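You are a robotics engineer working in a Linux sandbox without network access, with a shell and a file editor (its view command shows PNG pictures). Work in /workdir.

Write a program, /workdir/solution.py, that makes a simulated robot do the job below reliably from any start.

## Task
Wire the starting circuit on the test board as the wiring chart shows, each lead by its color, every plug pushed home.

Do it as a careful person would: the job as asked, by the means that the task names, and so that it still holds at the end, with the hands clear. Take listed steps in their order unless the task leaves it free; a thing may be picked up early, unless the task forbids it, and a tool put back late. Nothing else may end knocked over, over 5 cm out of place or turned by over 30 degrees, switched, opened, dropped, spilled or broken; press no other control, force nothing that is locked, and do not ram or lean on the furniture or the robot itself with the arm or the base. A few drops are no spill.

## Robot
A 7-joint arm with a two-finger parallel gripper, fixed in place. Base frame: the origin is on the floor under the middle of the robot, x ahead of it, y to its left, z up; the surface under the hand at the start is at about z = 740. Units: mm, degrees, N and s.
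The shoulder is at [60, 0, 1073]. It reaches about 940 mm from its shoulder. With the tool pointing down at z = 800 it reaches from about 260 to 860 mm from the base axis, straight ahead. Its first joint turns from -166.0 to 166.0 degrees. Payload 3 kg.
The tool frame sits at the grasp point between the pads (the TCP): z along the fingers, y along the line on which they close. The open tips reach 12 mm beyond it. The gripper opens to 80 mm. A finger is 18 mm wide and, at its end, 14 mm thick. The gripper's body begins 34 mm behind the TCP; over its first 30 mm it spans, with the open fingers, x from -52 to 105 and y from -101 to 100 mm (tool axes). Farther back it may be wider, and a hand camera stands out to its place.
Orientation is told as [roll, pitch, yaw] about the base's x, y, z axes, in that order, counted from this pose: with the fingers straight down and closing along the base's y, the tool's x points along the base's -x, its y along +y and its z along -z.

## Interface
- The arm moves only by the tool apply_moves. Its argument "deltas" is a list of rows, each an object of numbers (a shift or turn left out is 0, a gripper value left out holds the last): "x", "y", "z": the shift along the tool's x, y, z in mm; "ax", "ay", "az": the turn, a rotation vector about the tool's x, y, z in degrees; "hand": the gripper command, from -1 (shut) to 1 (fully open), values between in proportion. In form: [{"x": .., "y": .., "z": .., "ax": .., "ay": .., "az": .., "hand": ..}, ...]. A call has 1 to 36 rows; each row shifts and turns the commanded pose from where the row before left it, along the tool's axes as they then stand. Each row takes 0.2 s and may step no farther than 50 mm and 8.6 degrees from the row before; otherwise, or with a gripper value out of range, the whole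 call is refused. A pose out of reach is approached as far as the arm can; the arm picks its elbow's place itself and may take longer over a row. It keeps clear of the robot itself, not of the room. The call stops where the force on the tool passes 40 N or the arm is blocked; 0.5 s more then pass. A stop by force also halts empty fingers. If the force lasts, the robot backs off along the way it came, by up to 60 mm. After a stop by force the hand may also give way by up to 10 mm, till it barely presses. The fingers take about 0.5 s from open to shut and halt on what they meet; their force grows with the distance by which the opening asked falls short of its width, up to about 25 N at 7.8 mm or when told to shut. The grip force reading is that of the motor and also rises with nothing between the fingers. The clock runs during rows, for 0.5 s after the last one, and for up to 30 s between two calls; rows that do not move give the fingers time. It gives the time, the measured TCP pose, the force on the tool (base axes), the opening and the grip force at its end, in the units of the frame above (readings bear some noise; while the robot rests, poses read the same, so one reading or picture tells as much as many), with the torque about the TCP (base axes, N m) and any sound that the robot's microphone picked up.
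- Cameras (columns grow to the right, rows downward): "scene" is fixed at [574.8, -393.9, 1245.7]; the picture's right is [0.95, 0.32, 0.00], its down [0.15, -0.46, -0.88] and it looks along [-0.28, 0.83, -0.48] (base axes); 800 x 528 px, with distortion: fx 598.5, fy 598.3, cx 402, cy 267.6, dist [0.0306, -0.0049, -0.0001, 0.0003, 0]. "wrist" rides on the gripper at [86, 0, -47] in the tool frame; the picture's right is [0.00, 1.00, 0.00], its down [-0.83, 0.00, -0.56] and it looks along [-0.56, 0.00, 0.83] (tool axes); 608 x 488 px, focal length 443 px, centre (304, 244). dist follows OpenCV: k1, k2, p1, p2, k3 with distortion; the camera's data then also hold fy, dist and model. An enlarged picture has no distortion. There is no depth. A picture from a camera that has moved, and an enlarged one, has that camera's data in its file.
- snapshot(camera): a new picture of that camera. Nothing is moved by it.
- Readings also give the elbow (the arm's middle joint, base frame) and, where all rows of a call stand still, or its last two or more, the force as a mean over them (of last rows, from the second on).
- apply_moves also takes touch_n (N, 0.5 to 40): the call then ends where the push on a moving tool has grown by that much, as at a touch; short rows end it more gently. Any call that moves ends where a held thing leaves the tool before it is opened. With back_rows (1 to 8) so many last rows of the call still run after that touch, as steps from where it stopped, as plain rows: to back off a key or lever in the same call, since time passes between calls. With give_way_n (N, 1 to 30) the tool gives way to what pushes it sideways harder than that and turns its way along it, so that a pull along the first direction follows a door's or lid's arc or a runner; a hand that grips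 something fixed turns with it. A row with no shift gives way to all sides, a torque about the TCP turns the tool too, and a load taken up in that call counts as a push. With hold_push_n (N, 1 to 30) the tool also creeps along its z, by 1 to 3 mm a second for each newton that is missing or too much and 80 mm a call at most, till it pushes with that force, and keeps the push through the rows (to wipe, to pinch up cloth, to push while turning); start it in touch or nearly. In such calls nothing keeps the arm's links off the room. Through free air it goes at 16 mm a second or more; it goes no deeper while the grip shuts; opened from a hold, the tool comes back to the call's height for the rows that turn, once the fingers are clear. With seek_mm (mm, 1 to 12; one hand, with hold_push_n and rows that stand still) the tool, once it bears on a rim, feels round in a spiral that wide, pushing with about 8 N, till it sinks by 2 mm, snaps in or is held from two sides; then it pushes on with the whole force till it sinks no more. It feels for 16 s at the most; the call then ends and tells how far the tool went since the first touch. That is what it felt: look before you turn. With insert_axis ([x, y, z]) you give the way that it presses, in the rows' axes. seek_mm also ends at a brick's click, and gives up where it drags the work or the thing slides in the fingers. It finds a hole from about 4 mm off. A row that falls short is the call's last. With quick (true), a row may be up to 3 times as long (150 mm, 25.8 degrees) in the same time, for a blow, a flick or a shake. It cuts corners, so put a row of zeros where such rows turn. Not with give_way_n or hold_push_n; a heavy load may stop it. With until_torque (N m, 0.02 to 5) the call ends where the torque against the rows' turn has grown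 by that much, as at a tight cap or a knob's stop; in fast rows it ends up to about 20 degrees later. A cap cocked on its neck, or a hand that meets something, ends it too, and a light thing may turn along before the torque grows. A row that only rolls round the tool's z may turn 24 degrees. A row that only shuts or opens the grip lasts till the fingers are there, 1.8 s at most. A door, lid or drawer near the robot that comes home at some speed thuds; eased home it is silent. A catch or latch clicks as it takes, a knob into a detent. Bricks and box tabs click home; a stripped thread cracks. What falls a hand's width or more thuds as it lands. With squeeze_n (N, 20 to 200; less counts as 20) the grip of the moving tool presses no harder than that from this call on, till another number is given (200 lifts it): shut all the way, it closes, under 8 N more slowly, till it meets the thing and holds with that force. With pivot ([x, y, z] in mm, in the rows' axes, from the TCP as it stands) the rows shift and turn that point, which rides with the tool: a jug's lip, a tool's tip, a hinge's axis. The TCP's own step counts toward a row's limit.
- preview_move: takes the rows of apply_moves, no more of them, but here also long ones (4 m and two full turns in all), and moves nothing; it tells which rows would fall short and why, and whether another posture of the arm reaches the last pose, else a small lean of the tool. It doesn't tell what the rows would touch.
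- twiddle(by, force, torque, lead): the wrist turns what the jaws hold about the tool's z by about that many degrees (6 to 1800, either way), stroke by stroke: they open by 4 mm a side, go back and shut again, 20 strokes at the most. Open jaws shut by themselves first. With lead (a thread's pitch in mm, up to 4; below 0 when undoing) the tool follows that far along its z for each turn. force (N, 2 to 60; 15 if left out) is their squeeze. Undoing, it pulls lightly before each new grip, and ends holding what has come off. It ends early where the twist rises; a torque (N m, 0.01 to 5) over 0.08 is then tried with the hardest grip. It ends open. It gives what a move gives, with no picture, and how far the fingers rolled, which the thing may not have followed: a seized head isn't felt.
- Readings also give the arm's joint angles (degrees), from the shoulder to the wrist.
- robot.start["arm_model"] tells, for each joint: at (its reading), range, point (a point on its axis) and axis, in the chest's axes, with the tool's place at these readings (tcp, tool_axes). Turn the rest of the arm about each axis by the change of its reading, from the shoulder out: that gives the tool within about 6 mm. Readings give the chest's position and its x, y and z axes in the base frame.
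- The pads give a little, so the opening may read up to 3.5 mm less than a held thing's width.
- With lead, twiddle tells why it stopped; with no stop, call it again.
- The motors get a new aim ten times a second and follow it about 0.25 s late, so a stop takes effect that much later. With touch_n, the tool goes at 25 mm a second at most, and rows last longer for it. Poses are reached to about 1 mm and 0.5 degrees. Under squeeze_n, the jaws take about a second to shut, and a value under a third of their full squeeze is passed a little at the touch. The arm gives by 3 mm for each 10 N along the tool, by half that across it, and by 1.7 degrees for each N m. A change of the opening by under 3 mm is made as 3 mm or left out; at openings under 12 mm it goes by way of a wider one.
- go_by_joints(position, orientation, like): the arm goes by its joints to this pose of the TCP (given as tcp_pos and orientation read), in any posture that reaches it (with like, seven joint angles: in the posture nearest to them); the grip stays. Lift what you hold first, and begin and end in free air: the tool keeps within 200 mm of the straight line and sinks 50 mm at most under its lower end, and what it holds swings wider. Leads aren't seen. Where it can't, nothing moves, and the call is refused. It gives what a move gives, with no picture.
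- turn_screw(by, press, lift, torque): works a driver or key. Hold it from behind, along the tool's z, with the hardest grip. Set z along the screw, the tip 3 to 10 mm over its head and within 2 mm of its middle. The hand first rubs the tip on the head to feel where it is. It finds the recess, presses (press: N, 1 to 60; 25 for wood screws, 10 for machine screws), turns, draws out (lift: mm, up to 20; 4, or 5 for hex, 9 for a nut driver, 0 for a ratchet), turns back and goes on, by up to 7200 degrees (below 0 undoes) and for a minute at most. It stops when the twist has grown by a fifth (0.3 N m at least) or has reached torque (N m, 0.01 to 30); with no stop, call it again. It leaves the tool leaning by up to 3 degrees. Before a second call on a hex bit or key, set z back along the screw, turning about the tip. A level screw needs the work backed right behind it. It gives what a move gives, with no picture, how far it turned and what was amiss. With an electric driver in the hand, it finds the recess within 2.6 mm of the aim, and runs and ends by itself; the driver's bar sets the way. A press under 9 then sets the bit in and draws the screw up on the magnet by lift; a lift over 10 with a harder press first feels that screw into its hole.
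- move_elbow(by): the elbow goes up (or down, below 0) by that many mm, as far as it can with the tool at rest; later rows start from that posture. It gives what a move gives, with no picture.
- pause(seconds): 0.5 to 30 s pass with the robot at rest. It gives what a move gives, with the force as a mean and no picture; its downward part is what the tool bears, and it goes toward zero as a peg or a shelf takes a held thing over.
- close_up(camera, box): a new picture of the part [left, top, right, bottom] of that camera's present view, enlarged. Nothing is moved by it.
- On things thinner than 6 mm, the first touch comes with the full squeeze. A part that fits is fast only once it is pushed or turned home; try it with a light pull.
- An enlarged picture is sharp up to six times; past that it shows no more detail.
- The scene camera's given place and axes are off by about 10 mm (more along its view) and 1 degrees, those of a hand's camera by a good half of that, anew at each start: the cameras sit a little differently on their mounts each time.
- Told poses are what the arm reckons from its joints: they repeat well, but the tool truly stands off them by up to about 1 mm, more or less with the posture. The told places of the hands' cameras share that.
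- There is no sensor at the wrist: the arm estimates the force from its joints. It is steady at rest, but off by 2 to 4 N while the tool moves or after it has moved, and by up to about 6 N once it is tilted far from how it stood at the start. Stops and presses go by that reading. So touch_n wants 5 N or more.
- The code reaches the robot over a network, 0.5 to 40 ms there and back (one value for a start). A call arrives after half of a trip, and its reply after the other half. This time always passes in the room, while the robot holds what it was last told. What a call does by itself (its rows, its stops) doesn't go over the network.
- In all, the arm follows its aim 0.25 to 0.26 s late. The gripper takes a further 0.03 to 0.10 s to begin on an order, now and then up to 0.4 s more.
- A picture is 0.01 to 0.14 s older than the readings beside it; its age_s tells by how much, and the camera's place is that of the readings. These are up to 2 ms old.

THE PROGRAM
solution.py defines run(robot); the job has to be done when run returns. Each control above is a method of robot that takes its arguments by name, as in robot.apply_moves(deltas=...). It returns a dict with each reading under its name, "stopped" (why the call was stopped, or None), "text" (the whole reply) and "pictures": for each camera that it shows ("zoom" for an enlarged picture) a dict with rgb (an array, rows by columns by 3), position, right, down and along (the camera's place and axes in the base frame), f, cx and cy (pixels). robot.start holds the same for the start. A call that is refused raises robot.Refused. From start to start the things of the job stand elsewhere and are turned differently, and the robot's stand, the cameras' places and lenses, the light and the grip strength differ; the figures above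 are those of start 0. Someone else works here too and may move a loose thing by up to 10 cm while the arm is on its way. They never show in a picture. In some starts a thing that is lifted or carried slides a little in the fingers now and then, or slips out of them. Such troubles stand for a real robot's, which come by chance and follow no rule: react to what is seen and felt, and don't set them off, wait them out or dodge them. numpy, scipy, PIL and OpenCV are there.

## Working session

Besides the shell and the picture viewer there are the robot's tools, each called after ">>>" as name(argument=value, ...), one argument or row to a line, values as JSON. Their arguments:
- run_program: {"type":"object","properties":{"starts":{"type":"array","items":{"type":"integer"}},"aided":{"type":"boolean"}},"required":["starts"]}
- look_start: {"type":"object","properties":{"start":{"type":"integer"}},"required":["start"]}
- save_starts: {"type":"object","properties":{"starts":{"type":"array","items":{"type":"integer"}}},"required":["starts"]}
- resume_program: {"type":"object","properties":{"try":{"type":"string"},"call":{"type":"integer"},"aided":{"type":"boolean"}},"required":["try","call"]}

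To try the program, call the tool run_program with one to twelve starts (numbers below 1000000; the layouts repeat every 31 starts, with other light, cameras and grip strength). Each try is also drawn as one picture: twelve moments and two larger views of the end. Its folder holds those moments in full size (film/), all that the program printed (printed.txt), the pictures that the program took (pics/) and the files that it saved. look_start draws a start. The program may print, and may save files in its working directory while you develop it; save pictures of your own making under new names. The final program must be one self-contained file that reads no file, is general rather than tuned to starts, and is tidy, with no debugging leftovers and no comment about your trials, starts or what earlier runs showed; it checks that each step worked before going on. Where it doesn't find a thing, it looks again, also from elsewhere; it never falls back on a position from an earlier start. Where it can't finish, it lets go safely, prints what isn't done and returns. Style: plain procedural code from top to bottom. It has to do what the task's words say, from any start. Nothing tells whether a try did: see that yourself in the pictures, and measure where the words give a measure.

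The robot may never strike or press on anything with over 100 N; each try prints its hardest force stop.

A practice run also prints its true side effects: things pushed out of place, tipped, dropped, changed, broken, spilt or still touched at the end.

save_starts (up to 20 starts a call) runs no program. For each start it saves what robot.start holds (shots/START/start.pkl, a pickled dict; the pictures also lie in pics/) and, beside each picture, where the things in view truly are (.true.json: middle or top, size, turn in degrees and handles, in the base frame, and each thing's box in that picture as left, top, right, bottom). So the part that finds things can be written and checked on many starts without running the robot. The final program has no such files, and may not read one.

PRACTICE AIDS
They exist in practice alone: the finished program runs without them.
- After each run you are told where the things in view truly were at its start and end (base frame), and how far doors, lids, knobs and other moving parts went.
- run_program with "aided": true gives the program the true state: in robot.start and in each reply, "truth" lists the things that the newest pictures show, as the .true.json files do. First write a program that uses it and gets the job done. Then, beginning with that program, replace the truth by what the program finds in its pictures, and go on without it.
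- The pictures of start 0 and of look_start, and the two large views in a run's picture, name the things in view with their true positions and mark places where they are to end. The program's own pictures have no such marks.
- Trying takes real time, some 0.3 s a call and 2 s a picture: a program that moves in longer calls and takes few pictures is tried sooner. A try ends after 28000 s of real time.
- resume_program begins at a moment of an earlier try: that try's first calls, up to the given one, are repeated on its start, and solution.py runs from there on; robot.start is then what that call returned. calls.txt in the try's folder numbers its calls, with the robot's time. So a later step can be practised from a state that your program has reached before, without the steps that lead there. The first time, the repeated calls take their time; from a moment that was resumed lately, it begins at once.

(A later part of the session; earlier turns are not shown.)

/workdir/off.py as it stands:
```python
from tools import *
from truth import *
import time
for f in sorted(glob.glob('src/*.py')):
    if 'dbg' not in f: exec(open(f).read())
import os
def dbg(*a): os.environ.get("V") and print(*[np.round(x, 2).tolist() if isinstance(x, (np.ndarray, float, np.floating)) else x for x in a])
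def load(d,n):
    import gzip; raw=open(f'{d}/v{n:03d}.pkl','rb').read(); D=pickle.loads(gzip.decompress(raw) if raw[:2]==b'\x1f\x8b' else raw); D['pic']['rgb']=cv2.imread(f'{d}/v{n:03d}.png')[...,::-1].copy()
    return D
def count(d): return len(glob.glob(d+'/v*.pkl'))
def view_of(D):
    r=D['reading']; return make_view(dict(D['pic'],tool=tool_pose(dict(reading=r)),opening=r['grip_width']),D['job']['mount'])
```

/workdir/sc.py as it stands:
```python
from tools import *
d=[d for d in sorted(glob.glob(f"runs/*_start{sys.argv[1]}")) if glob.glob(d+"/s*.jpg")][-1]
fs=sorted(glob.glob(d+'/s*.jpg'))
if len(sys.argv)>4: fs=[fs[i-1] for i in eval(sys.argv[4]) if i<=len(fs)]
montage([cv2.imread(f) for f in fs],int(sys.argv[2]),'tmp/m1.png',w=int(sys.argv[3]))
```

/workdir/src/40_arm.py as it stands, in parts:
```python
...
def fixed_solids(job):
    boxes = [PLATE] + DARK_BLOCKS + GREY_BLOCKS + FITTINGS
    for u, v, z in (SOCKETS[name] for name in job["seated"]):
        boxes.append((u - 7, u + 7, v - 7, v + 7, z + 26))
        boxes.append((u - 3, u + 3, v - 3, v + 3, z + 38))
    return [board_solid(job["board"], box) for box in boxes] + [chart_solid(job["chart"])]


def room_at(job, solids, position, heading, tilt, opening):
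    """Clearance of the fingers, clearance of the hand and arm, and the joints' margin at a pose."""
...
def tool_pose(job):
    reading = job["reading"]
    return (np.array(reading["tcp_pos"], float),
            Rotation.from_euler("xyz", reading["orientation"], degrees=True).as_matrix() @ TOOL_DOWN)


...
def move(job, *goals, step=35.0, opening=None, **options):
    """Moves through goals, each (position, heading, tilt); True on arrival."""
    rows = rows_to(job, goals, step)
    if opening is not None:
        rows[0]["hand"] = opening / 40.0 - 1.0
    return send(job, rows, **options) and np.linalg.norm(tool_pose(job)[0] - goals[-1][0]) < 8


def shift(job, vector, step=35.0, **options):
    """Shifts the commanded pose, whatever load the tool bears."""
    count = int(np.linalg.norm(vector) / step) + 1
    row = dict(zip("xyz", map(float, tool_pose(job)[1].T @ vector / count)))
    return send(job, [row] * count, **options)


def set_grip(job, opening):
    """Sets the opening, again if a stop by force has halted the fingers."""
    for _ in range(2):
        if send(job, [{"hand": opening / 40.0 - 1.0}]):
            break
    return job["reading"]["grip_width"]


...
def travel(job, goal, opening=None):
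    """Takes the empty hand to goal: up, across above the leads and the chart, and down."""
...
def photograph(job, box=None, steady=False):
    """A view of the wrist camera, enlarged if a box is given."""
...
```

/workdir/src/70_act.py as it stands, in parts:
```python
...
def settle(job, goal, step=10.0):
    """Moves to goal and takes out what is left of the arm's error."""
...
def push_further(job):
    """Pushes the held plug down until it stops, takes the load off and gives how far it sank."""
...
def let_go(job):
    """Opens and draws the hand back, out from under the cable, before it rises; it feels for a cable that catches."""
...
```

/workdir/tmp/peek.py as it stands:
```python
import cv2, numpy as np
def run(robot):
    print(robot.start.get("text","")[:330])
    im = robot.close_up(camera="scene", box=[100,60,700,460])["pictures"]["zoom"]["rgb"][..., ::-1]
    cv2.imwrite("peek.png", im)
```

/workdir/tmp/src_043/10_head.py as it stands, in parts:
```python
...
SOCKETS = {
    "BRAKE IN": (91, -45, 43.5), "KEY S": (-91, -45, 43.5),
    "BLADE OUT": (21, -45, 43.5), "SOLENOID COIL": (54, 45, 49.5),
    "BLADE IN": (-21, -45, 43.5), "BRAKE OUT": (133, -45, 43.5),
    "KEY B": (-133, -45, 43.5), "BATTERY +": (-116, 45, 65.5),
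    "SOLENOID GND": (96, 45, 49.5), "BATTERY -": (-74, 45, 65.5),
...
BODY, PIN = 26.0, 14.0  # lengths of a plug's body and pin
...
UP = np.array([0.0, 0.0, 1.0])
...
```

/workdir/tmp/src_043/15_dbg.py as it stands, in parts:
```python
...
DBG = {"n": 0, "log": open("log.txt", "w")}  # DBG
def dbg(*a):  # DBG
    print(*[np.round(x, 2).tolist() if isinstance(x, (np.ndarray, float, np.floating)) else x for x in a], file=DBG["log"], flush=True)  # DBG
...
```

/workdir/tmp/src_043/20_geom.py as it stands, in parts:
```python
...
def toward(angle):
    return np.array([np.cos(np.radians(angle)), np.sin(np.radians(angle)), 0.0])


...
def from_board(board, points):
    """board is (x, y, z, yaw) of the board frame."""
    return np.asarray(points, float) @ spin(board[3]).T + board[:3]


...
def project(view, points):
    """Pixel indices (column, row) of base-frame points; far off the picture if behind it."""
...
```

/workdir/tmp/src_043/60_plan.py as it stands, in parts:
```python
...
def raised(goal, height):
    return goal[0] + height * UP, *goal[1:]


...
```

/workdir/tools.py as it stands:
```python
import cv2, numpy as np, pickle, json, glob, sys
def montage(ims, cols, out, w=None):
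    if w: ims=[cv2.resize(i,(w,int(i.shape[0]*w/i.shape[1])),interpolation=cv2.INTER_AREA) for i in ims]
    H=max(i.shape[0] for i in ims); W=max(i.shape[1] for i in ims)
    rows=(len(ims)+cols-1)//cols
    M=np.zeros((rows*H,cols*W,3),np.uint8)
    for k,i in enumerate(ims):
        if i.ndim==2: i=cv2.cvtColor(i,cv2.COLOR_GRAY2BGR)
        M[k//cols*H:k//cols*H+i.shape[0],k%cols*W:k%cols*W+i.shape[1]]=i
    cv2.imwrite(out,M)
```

```bash
cd /workdir && d=$(ls -d runs/*_start28 | tail -1); grep -v scene $d/log.txt | cut -c1-170
```

```text
   mv t=456.5 n=1 [18.7, -33.1, 62.2] sw 198 tilt -41 F [2.4, -2.3, 0.7] w 23.2 [35, 38, 10, 106, -13, 78, -183]  
   mv t=459.9 n=21 [12.7, 3.1, 107.0] sw 198 tilt -41 F [-1.8, -6.4, -0.6] w 23.2 [36, 38, 9, 97, -12, 87, -184]  stopped in row 7: the force on the tool changed by as mu
hooked [27.09, -82.36, 147.19] -48
   mv t=461.3 n=4 [14.3, -7.3, 88.9] sw 197 tilt -41 F [2.0, -1.5, -0.4] w 23.2 [36, 38, 10, 100, -12, 83, -183]  
   mv t=465.8 n=18 [26.7, -81.9, 147.7] sw 199 tilt -48 F [3.3, -2.2, -0.2] w 23.2 [33, 26, 10, 112, -11, 90, -184]  
   mv t=471.6 n=12 [27.7, -83.1, 274.5] sw 198 tilt -20 F [0.7, -1.3, -0.5] w 23.2 [29, -4, 11, 129, -4, 74, -191]  
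```

```bash
cd /workdir && python mkres.py runs/038_start54 24 'let_go(job); dbg_scene(job,"end")'; grep " 696.9 s\| 1153.7 s" runs/027_start20/calls.txt; grep "pic \|^hooked" runs/027_start20/log.txt | grep -B1 hooked
```

```text
454 696.9 s apply_moves
723 1153.7 s apply_moves
   pic 55
hooked 80 0
--
   pic 81
hooked 80 0
```

>>> resume_program(
  try="038_start54",
  call=170,
)

```text
start 54: the program ran to its end; ended at 286 s after 12 calls; force stops 0; side effects: none; picture: runs/050_start54/film.png
truly, at the start (base frame, mm): red jumper lead middle [251.0, 503.0, 743.0]; red bullet plug middle [142.0, 466.0, 746.0], turned -81.0 degrees; red bullet plug middle [149.0, 423.0, 746.0], turned -81.0 degrees; white jumper lead middle [818.0, 154.0, 743.0]; white bullet plug middle [728.0, 64.0, 746.0], turned -35.0 degrees; white bullet plug middle [764.0, 39.0, 746.0], turned -35.0 degrees; yellow jumper lead middle [339.0, 518.0, 743.0]; yellow bullet plug middle [245.0, 431.0, 746.0], turned -38.0 degrees; yellow bullet plug middle [280.0, 404.0, 746.0], turned -38.0 degrees; green jumper lead middle [143.0, 606.0, 743.0]; green bullet plug middle [54.0, 514.0, 746.0], turned -34.0 degrees; green bullet plug middle [90.0, 490.0, 746.0], turned -34.0 degrees; black jumper lead middle [597.0, 136.0, 743.0]; black bullet plug middle [471.0, 126.0, 746.0], turned -59.0 degrees; black bullet plug middle [494.0, 88.0, 746.0], turned -59.0 degrees; wiring chart middle [676.0, 456.0, 873.0], turned -47.0 degrees
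truly, at the end (base frame, mm): red jumper lead middle [251.0, 503.0, 743.0]; red bullet plug middle [142.0, 466.0, 746.0], turned -81.0 degrees; red bullet plug middle [149.0, 423.0, 746.0], turned -81.0 degrees; white jumper lead middle [444.0, 290.0, 908.0]; white bullet plug middle [378.0, 351.0, 791.0], turned -88.0 degrees; white bullet plug middle [507.0, 223.0, 791.0], turned -24.0 degrees; yellow jumper lead middle [339.0, 518.0, 743.0]; yellow bullet plug middle [245.0, 431.0, 746.0], turned -38.0 degrees; yellow bullet plug middle [280.0, 404.0, 746.0], turned -38.0 degrees; green jumper lead middle [143.0, 606.0, 743.0]; green bullet plug middle [54.0, 514.0, 746.0], turned -34.0 degrees; green bullet plug middle [90.0, 490.0, 746.0], turned -34.0 degrees; black jumper lead middle [597.0, 135.0, 743.0]; black bullet plug middle [471.0, 126.0, 746.0], turned -59.0 degrees; black bullet plug middle [492.0, 89.0, 746.0], turned -64.0 degrees; wiring chart middle [676.0, 456.0, 873.0], turned -47.0 degrees
```

```bash
cd /workdir && d=$(ls -d runs/*_start54 | tail -1); grep -v scene $d/log.txt | cut -c1-170
```

```text
   mv t=249.9 n=1 [-84.1, -37.6, 63.5] sw 138 tilt -41 F [3.5, -1.1, -1.6] w 23.4 [-4, 44, 44, 116, -4, 64, -137]  
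   mv t=254.8 n=21 [-39.1, 7.2, 133.7] sw 142 tilt -42 F [-0.5, -2.0, -4.4] w 23.4 [-6, 42, 45, 105, -2, 77, -139]  stopped in row 10: the force on the tool changed by as
hooked [-27.45, 18.9, 123.46] 45
   mv t=257.8 n=10 [-67.0, -21.3, 89.7] sw 140 tilt -41 F [3.0, -2.1, -0.3] w 23.4 [-5, 42, 44, 113, -4, 69, -137]  
   mv t=264.2 n=29 [-28.3, 19.2, 123.9] sw 138 tilt 45 F [0.6, -0.6, -0.3] w 23.4 [31, 17, 14, 135, -97, 37, -43]  
   mv t=266.5 n=14 [-26.8, 19.7, 150.6] sw 138 tilt 46 F [1.1, 0.4, -5.0] w 23.4 [31, 13, 14, 136, -94, 36, -46]  stopped in row 5: the force on the tool changed by as mu
hooked [-76.93, 40.16, 123.46] 45
   mv t=272.8 n=29 [-67.5, -23.0, 91.0] sw 140 tilt -42 F [2.6, -2.2, -0.9] w 23.4 [-1, 40, 40, 112, 1, 70, -141]  
   mv t=279.2 n=29 [-77.6, 40.3, 124.0] sw 138 tilt 45 F [0.7, -1.2, 0.1] w 23.4 [44, 19, 6, 131, -95, 35, -45]  
   mv t=285.9 n=14 [-77.8, 40.6, 274.3] sw 138 tilt 45 F [1.2, -0.8, -0.2] w 23.4 [42, 0, 9, 135, -70, 36, -72]  
```

```bash
cd /workdir; python - <<'E'
L=[l.split() for l in open('/workdir/runs/043_start72/calls.txt')]
print(' '.join('%s%s@%d'%({'snapshot':'S','close_up':'z'}[l[3]],l[0],float(l[1])) for l in L[590:830] if l[3] in('snapshot',)))
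E
ls runs/044_start72/v*.pkl | tail -1; cp tmp/peek.py solution.py
```

```text
S594@973 S597@975 S641@1050 S657@1056 S672@1061 S688@1068 S707@1077 S734@1134 S750@1140 S765@1145 S781@1152 S800@1161 S829@1217
runs/044_start72/v135.pkl
```

>>> resume_program(
  try="043_start72",
  call=700,
)

```text
start 72: the program ran to its end; ended at 1070 s after 1 calls; force stops 0; side effects: none; picture: runs/051_start72/film.png
truly, at the start (base frame, mm): red jumper lead middle [158.0, 714.0, 743.0]; red bullet plug middle [53.0, 642.0, 746.0], turned -46.0 degrees; red bullet plug middle [83.0, 610.0, 746.0], turned -46.0 degrees; white jumper lead middle [576.0, 251.0, 743.0]; white bullet plug middle [477.0, 170.0, 746.0], turned -41.0 degrees; white bullet plug middle [510.0, 141.0, 746.0], turned -41.0 degrees; yellow jumper lead middle [110.0, 591.0, 743.0]; yellow bullet plug middle [1.0, 524.0, 746.0], turned -48.0 degrees; yellow bullet plug middle [30.0, 491.0, 746.0], turned -48.0 degrees; green jumper lead middle [7.0, 655.0, 743.0]; green bullet plug middle [-112.0, 626.0, 746.0], turned -77.0 degrees; green bullet plug middle [-102.0, 583.0, 746.0], turned -77.0 degrees; black jumper lead middle [427.0, 226.0, 743.0]; black bullet plug middle [300.0, 230.0, 746.0], turned -86.0 degrees; black bullet plug middle [306.0, 188.0, 746.0], turned -82.0 degrees; wiring chart middle [501.0, 571.0, 873.0], turned -47.0 degrees
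truly, at the end (base frame, mm): red jumper lead middle [198.0, 456.0, 898.0]; red bullet plug middle [247.0, 539.0, 813.0], turned -85.0 degrees; red bullet plug middle [172.0, 487.0, 791.0], turned 154.0 degrees; white jumper lead middle [239.0, 369.0, 801.0]; white bullet plug middle [330.0, 329.0, 791.0], turned 179.0 degrees; white bullet plug middle [202.0, 457.0, 791.0], turned -91.0 degrees; yellow jumper lead middle [258.0, 361.0, 825.0]; yellow bullet plug middle [360.0, 299.0, 791.0], turned 69.0 degrees; yellow bullet plug middle [251.0, 408.0, 791.0], turned -141.0 degrees; green jumper lead middle [273.0, 371.0, 797.0]; green bullet plug middle [281.0, 378.0, 793.0], turned -35.0 degrees; green bullet plug middle [367.0, 418.0, 797.0], turned 84.0 degrees; black jumper lead middle [296.0, 439.0, 825.0]; black bullet plug middle [277.0, 509.0, 813.0], turned 0.0 degrees; black bullet plug middle [397.0, 389.0, 797.0], turned 84.0 degrees; wiring chart middle [501.0, 571.0, 873.0], turned -47.0 degrees
t: 1070.3
tcp_pos: [433.1, 386.6, 984.9]
orientation: [0.0, -15.0, 164.6]
force: [0.3, 1.0, -1.5]
moment: [-0.25, -0.08, -0.05]
grip_width: 80.1
grip_force: 0.0
joint angles: [84.9, 11.4, -44.2, 119.8, 23.0, 62.7, -136.4]
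elbow: [128.0, 115.1, 1371.1]
out of reach, approached as far as the arm can: row 1
chest position: [-0.1, 0
```

```bash
cd /workdir; cat > tmp/e2.py <<'E'
socket = "BLADE OUT"; mouth = from_board(job["board"], SOCKETS[socket])
def shot(l):
    job["reading"] = robot.pause(seconds=0.5); w = photograph(job, steady=True); px = project(w, mouth)
    x0, y0 = np.clip(px - [100, 90], 0, [407, 327]); im = photograph(job, [x0, y0, x0 + 200, y0 + 160], steady=True)["rgb"][..., ::-1].copy()
    DBG["s"] = DBG.get("s", 0) + 1; cv2.putText(im, l, (8, 28), 0, 0.9, (255, 255, 0), 2); cv2.imwrite("s%03d.jpg" % DBG["s"], im)
solids = fixed_solids(dict(job, seated=[n for n in job["seated"] if n != socket]))
top = mouth + (BODY + 1) * UP
for h in range(0, 360, 30): dbg(h, np.round(room_at(job, solids, top, job["board"][3] + h, 0.0, 24)), np.round(room_at(job, solids, top - 16 * UP, job["board"][3] + h, 0.0, 20)))
goal = (top, -35 - 90, 0.0)
travel(job, raised(goal, 120), opening=24); move(job, raised(goal, 6), step=8); settle(job, goal); shot("down")
set_grip(job, 0); shift(job, 20 * UP, step=4); shot("out")
settle(job, raised(goal, 13.5)); shot("low")
ring = [(goal[0] + 13.5 * UP + min(a / 25, 13) * toward(a), *goal[1:]) for a in range(30, 720, 30)]
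move(job, *ring, step=8, touch_n=12); settle(job, raised(goal, 13.5)); shot("ploughed")
dbg("sunk", push_further(job), push_further(job), job["heard"]); shot("in")
let_go(job)
E
python mkres.py runs/044_start72 135 "$(cat tmp/e2.py)"
```

```text
(no output)
```

>>> resume_program(
  try="043_start72",
  call=700,
)

```text
start 72: the program ran to its end; ended at 1121 s after 41 calls; force stops 0; side effects: none; picture: runs/052_start72/film.png
truly, at the start (base frame, mm): red jumper lead middle [158.0, 714.0, 743.0]; red bullet plug middle [53.0, 642.0, 746.0], turned -46.0 degrees; red bullet plug middle [83.0, 610.0, 746.0], turned -46.0 degrees; white jumper lead middle [576.0, 251.0, 743.0]; white bullet plug middle [477.0, 170.0, 746.0], turned -41.0 degrees; white bullet plug middle [510.0, 141.0, 746.0], turned -41.0 degrees; yellow jumper lead middle [110.0, 591.0, 743.0]; yellow bullet plug middle [1.0, 524.0, 746.0], turned -48.0 degrees; yellow bullet plug middle [30.0, 491.0, 746.0], turned -48.0 degrees; green jumper lead middle [7.0, 655.0, 743.0]; green bullet plug middle [-112.0, 626.0, 746.0], turned -77.0 degrees; green bullet plug middle [-102.0, 583.0, 746.0], turned -77.0 degrees; black jumper lead middle [427.0, 226.0, 743.0]; black bullet plug middle [300.0, 230.0, 746.0], turned -86.0 degrees; black bullet plug middle [306.0, 188.0, 746.0], turned -82.0 degrees; wiring chart middle [501.0, 571.0, 873.0], turned -47.0 degrees
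truly, at the end (base frame, mm): red jumper lead middle [216.0, 437.0, 859.0]; red bullet plug middle [247.0, 539.0, 813.0], turned -84.0 degrees; red bullet plug middle [172.0, 487.0, 791.0], turned 154.0 degrees; white jumper lead middle [238.0, 367.0, 799.0]; white bullet plug middle [330.0, 329.0, 791.0], turned 179.0 degrees; white bullet plug middle [202.0, 457.0, 791.0], turned -91.0 degrees; yellow jumper lead middle [257.0, 359.0, 821.0]; yellow bullet plug middle [360.0, 299.0, 791.0], turned 70.0 degrees; yellow bullet plug middle [251.0, 408.0, 791.0], turned -141.0 degrees; green jumper lead middle [276.0, 369.0, 799.0]; green bullet plug middle [281.0, 378.0, 796.0], turned -35.0 degrees; green bullet plug middle [367.0, 418.0, 797.0], turned 84.0 degrees; black jumper lead middle [296.0, 439.0, 825.0]; black bullet plug middle [277.0, 509.0, 813.0], turned 0.0 degrees; black bullet plug middle [397.0, 389.0, 797.0], turned 84.0 degrees; wiring chart middle [501.0, 571.0, 873.0], turned -47.0 degrees
```

```bash
cd /workdir && d=$(ls -d runs/*_start72 | tail -1); grep -v "scene\|pic" $d/log.txt | cut -c1-150; python sc.py 72 3 500
```

```text
0 [16.0, 20.0, 25.0] [0.0, 10.0, 26.0]
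30 [16.0, 24.0, 25.0] [0.0, 14.0, 26.0]
60 [8.0, 22.0, 25.0] [0.0, 7.0, 26.0]
90 [9.0, 23.0, 25.0] [0.0, 7.0, 26.0]
120 [8.0, 23.0, 14.0] [0.0, 7.0, 14.0]
150 [16.0, 17.0, -16.0] [0.0, 1.0, -16.0]
180 [16.0, 20.0, 14.0] [0.0, 10.0, 14.0]
210 [16.0, 24.0, 25.0] [0.0, 14.0, 26.0]
240 [8.0, 22.0, 25.0] [0.0, 7.0, 26.0]
270 [9.0, 23.0, 25.0] [0.0, 7.0, 26.0]
300 [8.0, 23.0, 25.0] [0.0, 7.0, 26.0]
330 [16.0, 17.0, 25.0] [0.0, 1.0, 26.0]
   mv t=1071.3 n=1 [122.4, 69.0, 244.9] sw 123 tilt -15 F [0.5, 1.0, -1.6] w 80.1 [85, 11, -44, 120, 23, 63, -136]  
   mv t=1072.1 n=0 [122.4, 69.0, 244.9] sw 123 tilt -15 F [0.5, 0.9, -1.4] w 80.1 [85, 11, -44, 120, 23, 63, -136]  
   mv t=1073.4 n=4 [121.9, 69.5, 380.1] sw 123 tilt -15 F [0.2, -1.0, -1.7] w 80.1 [84, 2, -42, 109, 14, 79, -127]  
   mv t=1078.6 n=4 [22.2, -44.8, 244.9] sw 2 tilt 0 F [-0.1, 1.6, 0.2] w 80.1 [58, -12, 1, 146, 0, 46, 4]  
   mv t=1079.3 n=1 [20.4, -45.3, 245.1] sw 1 tilt 0 F [-0.7, 0.9, -0.5] w 24.0 [58, -12, 2, 146, 0, 46, 5]  
   mv t=1080.2 n=2 [20.6, -45.4, 189.7] sw 2 tilt -0 F [0.9, 1.1, 0.1] w 24.0 [58, -5, 2, 148, 1, 37, 4]  
   mv t=1083.8 n=15 [21.0, -45.0, 77.8] sw 2 tilt -0 F [1.0, 0.6, 0.1] w 24.0 [57, 13, 2, 149, -1, 18, 5]  
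   mv t=1084.5 n=1 [20.8, -45.0, 70.7] sw 2 tilt 0 F [-0.7, -0.2, 3.0] w 24.0 [58, 14, 2, 148, -2, 18, 6]  
   mv t=1086.5 n=1 [20.8, -45.0, 71.2] sw 2 tilt 0 F [-1.3, 0.1, 2.0] w 11.2 [57, 14, 2, 149, -2, 18, 6]  
   mv t=1088.3 n=6 [20.8, -44.7, 90.3] sw 2 tilt 0 F [1.2, 0.1, -2.0] w 11.2 [57, 11, 2, 149, -2, 21, 6] pop 
   mv t=1090.1 n=1 [21.3, -44.5, 84.1] sw 1 tilt 0 F [1.0, 0.0, 0.7] w 11.2 [57, 12, 2, 149, -2, 20, 6]  
   mv t=1090.9 n=1 [20.9, -45.4, 84.0] sw 2 tilt 0 F [1.0, 0.0, -0.1] w 11.2 [57, 12, 2, 149, -2, 20, 6]  
   mv t=1098.1 n=23 [34.1, -41.7, 83.9] sw 3 tilt -0 F [-0.8, 0.0, -0.8] w 11.2 [55, 12, 3, 149, -1, 19, 4]  
   mv t=1099.0 n=2 [20.5, -44.8, 83.9] sw 2 tilt 0 F [1.3, 0.0, -1.4] w 11.2 [57, 12, 3, 149, -2, 20, 6]  
   mv t=1099.7 n=1 [20.5, -44.8, 83.9] sw 2 tilt 0 F [1.0, 0.1, -1.5] w 11.2 [57, 12, 3, 149, -2, 20, 6]  
   mv t=1100.5 n=1 [21.7, -45.2, 83.8] sw 1 tilt -0 F [1.8, 0.4, -0.9] w 11.2 [56, 12, 3, 149, -1, 19, 6]  
   mv t=1103.3 n=6 [21.0, -45.4, 78.8] sw 1 tilt -0 F [-0.4, 1.4, 4.7] w 11.2 [56, 13, 3, 149, -1, 18, 6]  
   mv t=1104.7 n=4 [21.1, -45.2, 74.8] sw 1 tilt -0 F [-0.7, -1.3, 7.1] w 11.2 [56, 13, 3, 149, -1, 18, 6]  
   mv t=1105.8 n=3 [21.3, -45.1, 73.4] sw 1 tilt -0 F [-2.3, -1.2, 13.6] w 11.2 [56, 14, 3, 149, -1, 17, 6]  
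   mv t=1106.9 n=3 [21.2, -45.3, 74.1] sw 1 tilt -0 F [1.3, 0.4, 0.0] w 11.2 [56, 13, 3, 149, -2, 18, 6]  
further 10.4          pop          
   mv t=1108.7 n=6 [21.0, -45.3, 72.8] sw 1 tilt -0 F [-1.2, -4.8, 14.9] w 11.2 [56, 14, 3, 149, -2, 18, 6]  
   mv t=1109.8 n=3 [21.4, -45.3, 73.9] sw 1 tilt -0 F [-0.4, 1.7, 0.4] w 11.2 [56, 13, 4, 149, -1, 17, 6]  
further 1.3          pop            
sunk 10.4 1.3          pop            
   mv t=1111.8 n=1 [21.4, -45.3, 73.9] sw 1 tilt -0 F [0.3, -1.0, 1.3] w 23.1 [56, 13, 4, 149, -1, 17, 6]  
   mv t=1120.5 n=18 [21.6, -46.4, 275.6] sw 1 tilt -1 F [-1.6, 0.3, -2.5] w 23.1 [58, -15, 2, 144, 0, 50, 5]  
```

View /workdir/tmp/m1.png

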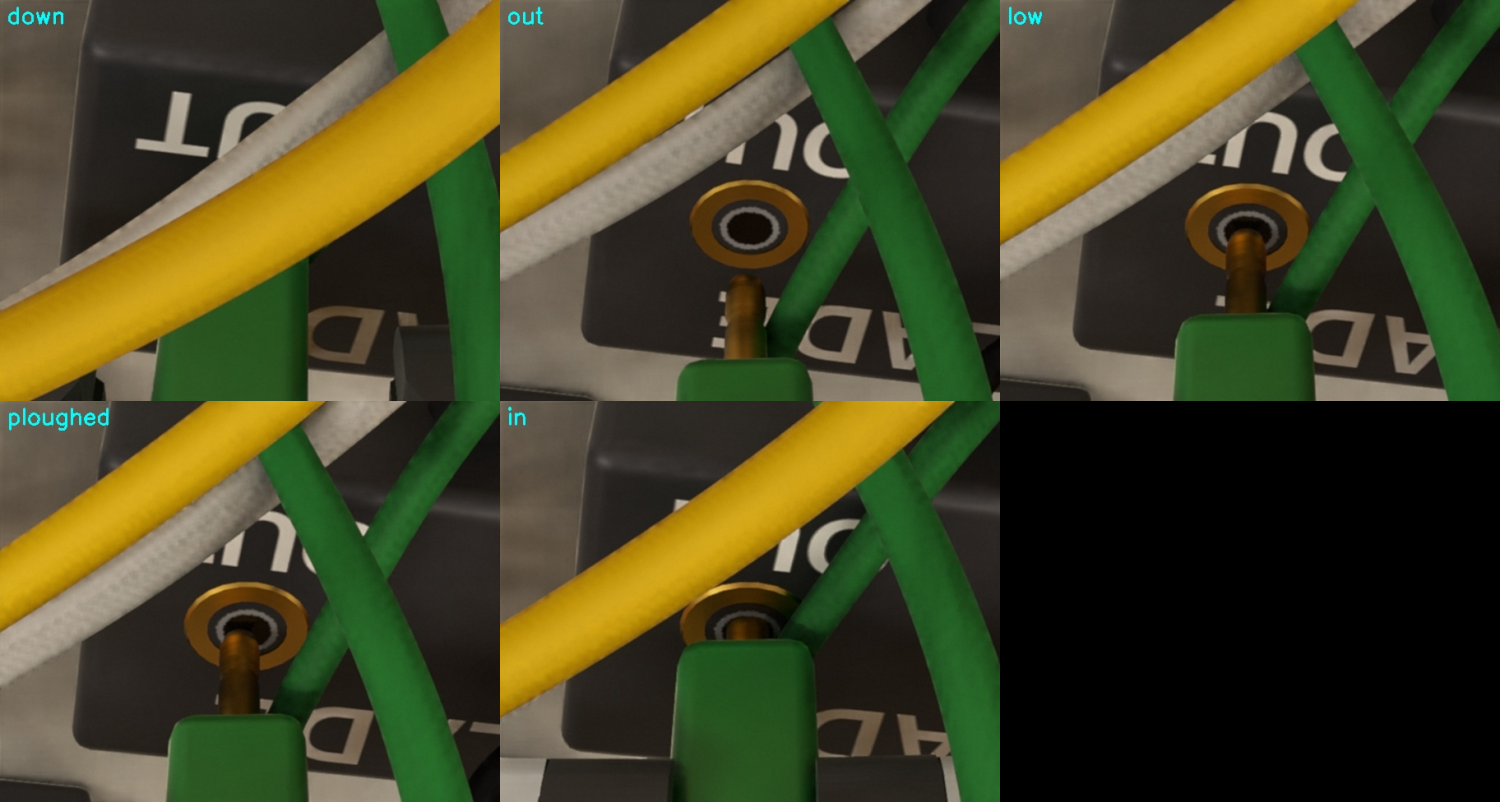

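```bash
cd /workdir && python - <<'E'
s=open('tmp/e2.py').read()
s=s[:s.index('for h in range')]+'''
heading = job["board"][3] + 0; way = toward(job["board"][3] + 180)
goal = (top, heading, 0.0)
low = mouth + 12.5 * UP
travel(job, raised((top - 19 * way, heading, 0.0), 120), opening=20)
move(job, (top - 19 * way, heading, 0.0), step=8); shot("above")
move(job, (low - 19 * way, heading, 0.0), step=3, touch_n=10); shot("down")
p = tool_pose(job)[0]
move(job, (np.append((low + 3 * way)[:2], p[2] + 0.3), heading, 0.0), step=2, touch_n=25); shot("swept")
settle(job, (mouth + 19 * UP, heading, 0.0)); shot("up")
set_grip(job, 0)
dbg("sunk", push_further(job), job["heard"]); shot("in")
let_go(job)
'''
open('tmp/e3.py','w').write(s)
E
python mkres.py runs/044_start72 135 "$(cat tmp/e3.py)"
```

```text
(no output)
```

>>> resume_program(
  try="043_start72",
  call=700,
)

```text
start 72: the program ran to its end; ended at 1109 s after 35 calls; force stops 0; side effects: none; picture: runs/053_start72/film.png
truly, at the start (base frame, mm): red jumper lead middle [158.0, 714.0, 743.0]; red bullet plug middle [53.0, 642.0, 746.0], turned -46.0 degrees; red bullet plug middle [83.0, 610.0, 746.0], turned -46.0 degrees; white jumper lead middle [576.0, 251.0, 743.0]; white bullet plug middle [477.0, 170.0, 746.0], turned -41.0 degrees; white bullet plug middle [510.0, 141.0, 746.0], turned -41.0 degrees; yellow jumper lead middle [110.0, 591.0, 743.0]; yellow bullet plug middle [1.0, 524.0, 746.0], turned -48.0 degrees; yellow bullet plug middle [30.0, 491.0, 746.0], turned -48.0 degrees; green jumper lead middle [7.0, 655.0, 743.0]; green bullet plug middle [-112.0, 626.0, 746.0], turned -77.0 degrees; green bullet plug middle [-102.0, 583.0, 746.0], turned -77.0 degrees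; black jumper lead middle [427.0, 226.0, 743.0]; black bullet plug middle [300.0, 230.0, 746.0], turned -86.0 degrees; black bullet plug middle [306.0, 188.0, 746.0], turned -82.0 degrees; wiring chart middle [501.0, 571.0, 873.0], turned -47.0 degrees
truly, at the end (base frame, mm): red jumper lead middle [198.0, 456.0, 898.0]; red bullet plug middle [247.0, 539.0, 813.0], turned -85.0 degrees; red bullet plug middle [172.0, 487.0, 791.0], turned 154.0 degrees; white jumper lead middle [235.0, 366.0, 795.0]; white bullet plug middle [330.0, 329.0, 791.0], turned 179.0 degrees; white bullet plug middle [202.0, 457.0, 791.0], turned -91.0 degrees; yellow jumper lead middle [256.0, 359.0, 815.0]; yellow bullet plug middle [360.0, 299.0, 791.0], turned 70.0 degrees; yellow bullet plug middle [251.0, 408.0, 791.0], turned -141.0 degrees; green jumper lead middle [272.0, 369.0, 792.0]; green bullet plug middle [281.0, 378.0, 790.0], turned -45.0 degrees; green bullet plug middle [368.0, 419.0, 797.0], turned 82.0 degrees; black jumper lead middle [297.0, 440.0, 824.0]; black bullet plug middle [277.0, 509.0, 813.0], turned 0.0 degrees; black bullet plug middle [397.0, 389.0, 797.0], turned 84.0 degrees; wiring chart middle [501.0, 571.0, 873.0], turned -47.0 degrees
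```

```bash
cd /workdir && d=$(ls -d runs/*_start72 | tail -1); grep -v "scene\|pic" $d/log.txt | cut -c1-150|tail -n +6; python sc.py 72 3 500
```

```text
   mv t=1078.8 n=2 [40.1, -45.0, 190.8] sw 83 tilt 0 F [0.7, 0.7, -0.1] w 19.9 [56, -6, 2, 149, 0, 37, -77]  
   mv t=1082.5 n=16 [40.1, -44.5, 70.5] sw 84 tilt -0 F [1.5, 0.9, 1.1] w 19.9 [54, 14, 3, 149, -1, 17, -77]  
   mv t=1085.2 n=5 [39.7, -44.6, 59.2] sw 84 tilt 0 F [-0.6, -0.2, 6.1] w 19.9 [56, 16, 1, 150, -3, 14, -75]  
   mv t=1089.0 n=11 [18.3, -44.6, 57.0] sw 81 tilt -0 F [1.5, -2.4, 2.2] w 20.1 [56, 17, 3, 148, -2, 16, -74]  
   mv t=1090.8 n=1 [20.5, -45.9, 61.3] sw 81 tilt 0 F [0.1, 0.1, -1.8] w 19.9 [57, 16, 2, 148, -3, 16, -73]  
   mv t=1091.6 n=1 [21.2, -44.5, 63.1] sw 81 tilt 0 F [-0.7, 0.5, -1.8] w 19.9 [57, 16, 2, 148, -3, 16, -73]  
   mv t=1092.3 n=1 [20.5, -45.5, 62.2] sw 81 tilt -0 F [-0.4, 0.8, -0.7] w 19.9 [56, 16, 3, 148, -2, 16, -74]  
   mv t=1094.4 n=1 [20.8, -45.0, 62.5] sw 81 tilt -0 F [-0.3, 0.8, -1.0] w 11.6 [56, 16, 3, 148, -2, 16, -74]  
   mv t=1096.1 n=6 [20.6, -44.7, 59.8] sw 81 tilt -0 F [-2.2, -2.8, 11.7] w 11.4 [56, 16, 3, 148, -2, 16, -74]  
   mv t=1097.0 n=2 [20.5, -44.6, 59.8] sw 81 tilt -0 F [-3.1, -4.4, 17.8] w 11.4 [56, 16, 3, 148, -2, 16, -73]  
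   mv t=1098.2 n=3 [20.5, -44.6, 59.8] sw 81 tilt -0 F [-0.5, 0.5, -0.3] w 11.4 [56, 16, 3, 148, -2, 16, -73]  
further 2.7                
sunk 2.7                
   mv t=1100.0 n=1 [20.5, -44.8, 59.9] sw 81 tilt -0 F [-0.7, 0.2, -0.3] w 23.5 [56, 16, 3, 148, -2, 16, -74]  
   mv t=1109.2 n=19 [21.2, -45.0, 275.7] sw 81 tilt -0 F [-0.7, 0.1, -0.9] w 23.5 [58, -15, 2, 144, 1, 51, -76]  
```

View /workdir/tmp/m1.png

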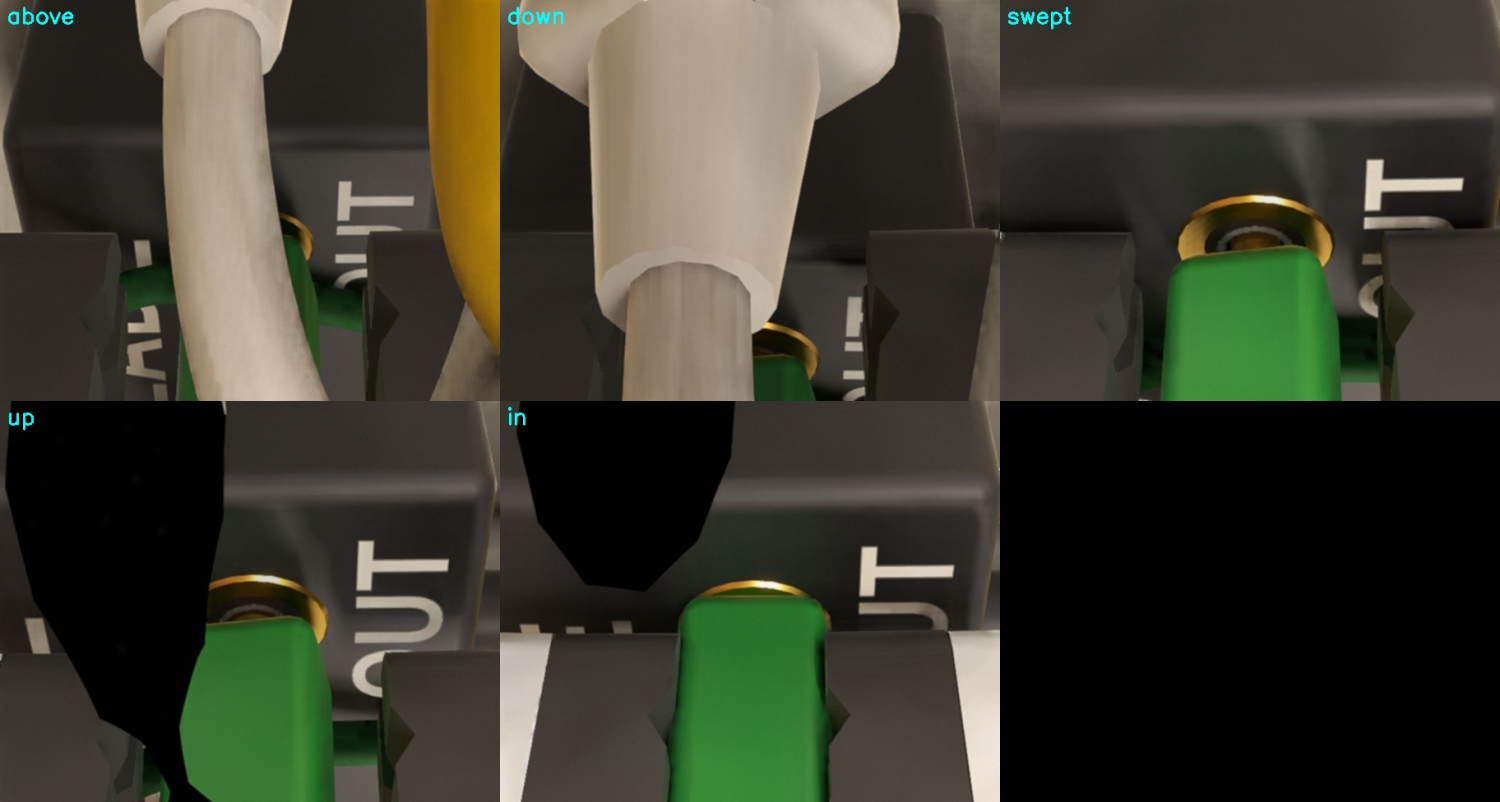

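```bash
cd /workdir && ls src && wc -l src/*.py && cat src/80_check.py && cat tmp/e3.py
```

```text
10_head.py
15_dbg.py
20_geom.py
30_board.py
40_arm.py
45_calib.py
50_plugs.py
55_hold.py
60_plan.py
70_act.py
80_check.py
90_run.py
   60 src/10_head.py
   40 src/15_dbg.py
  107 src/20_geom.py
   49 src/30_board.py
  285 src/40_arm.py
  146 src/45_calib.py
  198 src/50_plugs.py
   52 src/55_hold.py
  234 src/60_plan.py
  425 src/70_act.py
  115 src/80_check.py
   60 src/90_run.py
 1771 total


# ---------------------------------------------------------------- checking the board

def socket_views(job):
    """For each socket that was filled, enlarged slanting views of it from several sides."""
    views = {name: [] for name in job["seated"]}
    for side in (-140, -90, -40, 30, 100):
        swing = wrap(job["board"][3] + side - bearing(job["board"]) - 180, 45)
        goals = (viewpoint(job, from_board(job["board"], [0, 0, 50]), 310, swing, tilt) for tilt in (-15, -8, 0))
        goal = next((goal for goal in goals if min(room_at(job, fixed_solids(job), *goal, 80)) > 8), None)
        if goal is None or not travel(job, goal, opening=80):
            continue
        whole = photograph(job)
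        for name in views:
            pixel = project(whole, from_board(job["board"], SOCKETS[name]) + 18 * UP)
            if np.all((pixel > [61, 49]) & (pixel < [547, 439])):
                views[name].append(photograph(job, [*(pixel - [60, 48]), *(pixel + [60, 48])], steady=True))
                dbg("   zoom", name, side, DBG["n"])  # DBG
    return views


def standing_outline(eye, foot, yaw):
    """Points on the outline of an upright plug's body as eye sees it, and their outward directions."""
    axes, half, points, normals = spin(yaw), np.array([4.5, 4.5, BODY / 2 - 1.5]), [], []
    sight = (eye - foot - BODY / 2 * UP) @ axes
    for edge, one, other in ((0, 1, 2), (1, 2, 0), (2, 0, 1)):
        for side in (-1, 1):
            middle = np.zeros(3)
            middle[[one, other]] = side * np.sign(sight[[one, other]]) * [1, -1] * half[[one, other]]
            normal = np.cross(np.eye(3)[edge], sight)
            normal *= np.sign(normal @ middle) / np.linalg.norm(normal)
            points += [middle + 1.5 * normal + share * half[edge] * np.eye(3)[edge] for share in np.linspace(-1, 1, 10)]
            normals += [normal] * 10
    return foot + BODY / 2 * UP + np.array(points) @ axes.T, np.array(normals) @ axes.T


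def fit_standing(job, socket, views):
    """How the plug in a socket stands: (how sharply its outline shows, its height above home, its yaw)."""
    foot = from_board(job["board"], SOCKETS[socket])
    images = [cv2.GaussianBlur(log_colours(view), (0, 0), 1.2) for view in views]

    def scores(poses):
        """A pose is the shift of the body's foot, its yaw, and how far its top leans along x and y."""
        yaws, which = np.unique(poses[:, 3], return_inverse=True)
        total = -0.02 * (poses[:, :2] ** 2).sum(1)
        for view, image in zip(views, images):
            outlines = np.array([standing_outline(view["eye"], foot, yaw) for yaw in yaws])
            points, normals = outlines[which, 0], outlines[which, 1]
            points += poses[:, None, :3] + (points[..., 2:] - foot[2]) / BODY * (poses[:, None, 4:] @ np.eye(3)[:2])
            steps = np.linalg.norm(edge_steps(view, image, points, normals, 0.35), axis=2)
            total += np.sqrt(np.minimum(steps / 0.6, 1.0)).mean(1) / len(views)
        return total

    leans = [(0, 0)] + [0.9 * toward(turn)[:2] for turn in range(0, 360, 60)]
    levels = [np.array([(0, 0, height, yaw, *lean) for yaw in range(0, 90, 6) for lean in leans])
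              for height in np.arange(-1, 12, 0.5)]
    starts = np.array([poses[scores(poses).argmax()] for poses in levels])
    score, pose = climb_best(scores, starts, 4, [0.3, 0.3, 0.3, 3, 0.4, 0.4], 8)
    return score, pose[2], pose[3]


def press(job, socket, yaw, twists):
    """Grips a seated plug from above and pushes it home; gives how far it sank, or None if there is no plug.

    The closing fingers and then the hand each turn it by one of the twists, which takes a corner off a cable under it.
    """
    solids = fixed_solids(dict(job, seated=[name for name in job["seated"] if name != socket]))
    top = from_board(job["board"], SOCKETS[socket]) + (BODY + 1) * UP

    def value(heading, twist):
        rooms = [room_at(job, solids, top, heading + turn, 0.0, 24) for turn in {0, twist}]
        fingers, hand, margin = np.min(rooms, axis=0)
        askew = abs(wrap(4 * (heading - twist - yaw))) / 4
        return min(2 * fingers, hand, margin - 3, 14) + 0.05 * min(hand, margin, 40) - (0.3 if twist else 0.1) * askew

    options = [(yaw + turn, twist) for turn in range(0, 360, 6) for twist in twists]
    heading, twist = max(options, key=lambda option: value(*option))
    goal, sunk = (top, heading, 0.0), PIN
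    dbg("from above", socket, heading - job["board"][3], yaw - job["board"][3], twist, value(heading, twist))  # DBG
    if travel(job, raised(goal, 120), opening=24) and move(job, raised(goal, 6), step=8) and settle(job, goal):
        set_grip(job, 0)
        sunk = push_further(job) if holding(job) else None
        if twist and holding(job) and send(job, [{"az": -twist / 6}] * 6):
            sunk += push_further(job)
        dbg("pressed", socket, sunk, job["reading"]["grip_width"])  # DBG
    let_go(job)
    return sunk


def check_board(job):
    """Looks at every plug that was put in, presses those that stand high and strikes off those that are out.

    Gives the sockets whose plugs it could not confirm to be home.
    """
    pressed, doubtful = {}, []
    for attempt in range(5):
        job["popped"] = False
        seen = {name: fit_standing(job, name, views) if views else (0.0, 0.0, 0.0)
                for name, views in socket_views(job).items()}
        clear = {name: height for name, (score, height, _) in seen.items() if score > 0.65}
        level = np.clip(np.percentile(list(clear.values()) or [0], 35), -0.2, 0.6)
        dbg_truth(job, True); dbg("check", level, {name: "%.2f %.1f" % (score, height - level) for name, (score, height, _) in seen.items()})  # DBG
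        firm = [name for name, sunk in pressed.items() if sunk < 1.5]
        doubtful = [name for name in seen
                    if (clear[name] - level > (1.4 if name in firm else 1.0) if name in clear else name not in firm)]
        if not doubtful or attempt == 4:
            break
        for name in doubtful:
            yaw = seen[name][2] if name in clear else job["seated"][name]
            pressed[name] = press(job, name, yaw, (-24, 24) if name in pressed else (0,))
            if pressed[name] is None:
                del job["seated"][name], pressed[name]
    return doubtful

socket = "BLADE OUT"; mouth = from_board(job["board"], SOCKETS[socket])
def shot(l):
    job["reading"] = robot.pause(seconds=0.5); w = photograph(job, steady=True); px = project(w, mouth)
    x0, y0 = np.clip(px - [100, 90], 0, [407, 327]); im = photograph(job, [x0, y0, x0 + 200, y0 + 160], steady=True)["rgb"][..., ::-1].copy()
    DBG["s"] = DBG.get("s", 0) + 1; cv2.putText(im, l, (8, 28), 0, 0.9, (255, 255, 0), 2); cv2.imwrite("s%03d.jpg" % DBG["s"], im)
solids = fixed_solids(dict(job, seated=[n for n in job["seated"] if n != socket]))
top = mouth + (BODY + 1) * UP

heading = job["board"][3] + 0; way = toward(job["board"][3] + 180)
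goal = (top, heading, 0.0)
low = mouth + 12.5 * UP
travel(job, raised((top - 19 * way, heading, 0.0), 120), opening=20)
move(job, (top - 19 * way, heading, 0.0), step=8); shot("above")
move(job, (low - 19 * way, heading, 0.0), step=3, touch_n=10); shot("down")
p = tool_pose(job)[0]
move(job, (np.append((low + 3 * way)[:2], p[2] + 0.3), heading, 0.0), step=2, touch_n=25); shot("swept")
settle(job, (mouth + 19 * UP, heading, 0.0)); shot("up")
set_grip(job, 0)
dbg("sunk", push_further(job), job["heard"]); shot("in")
let_go(job)
```

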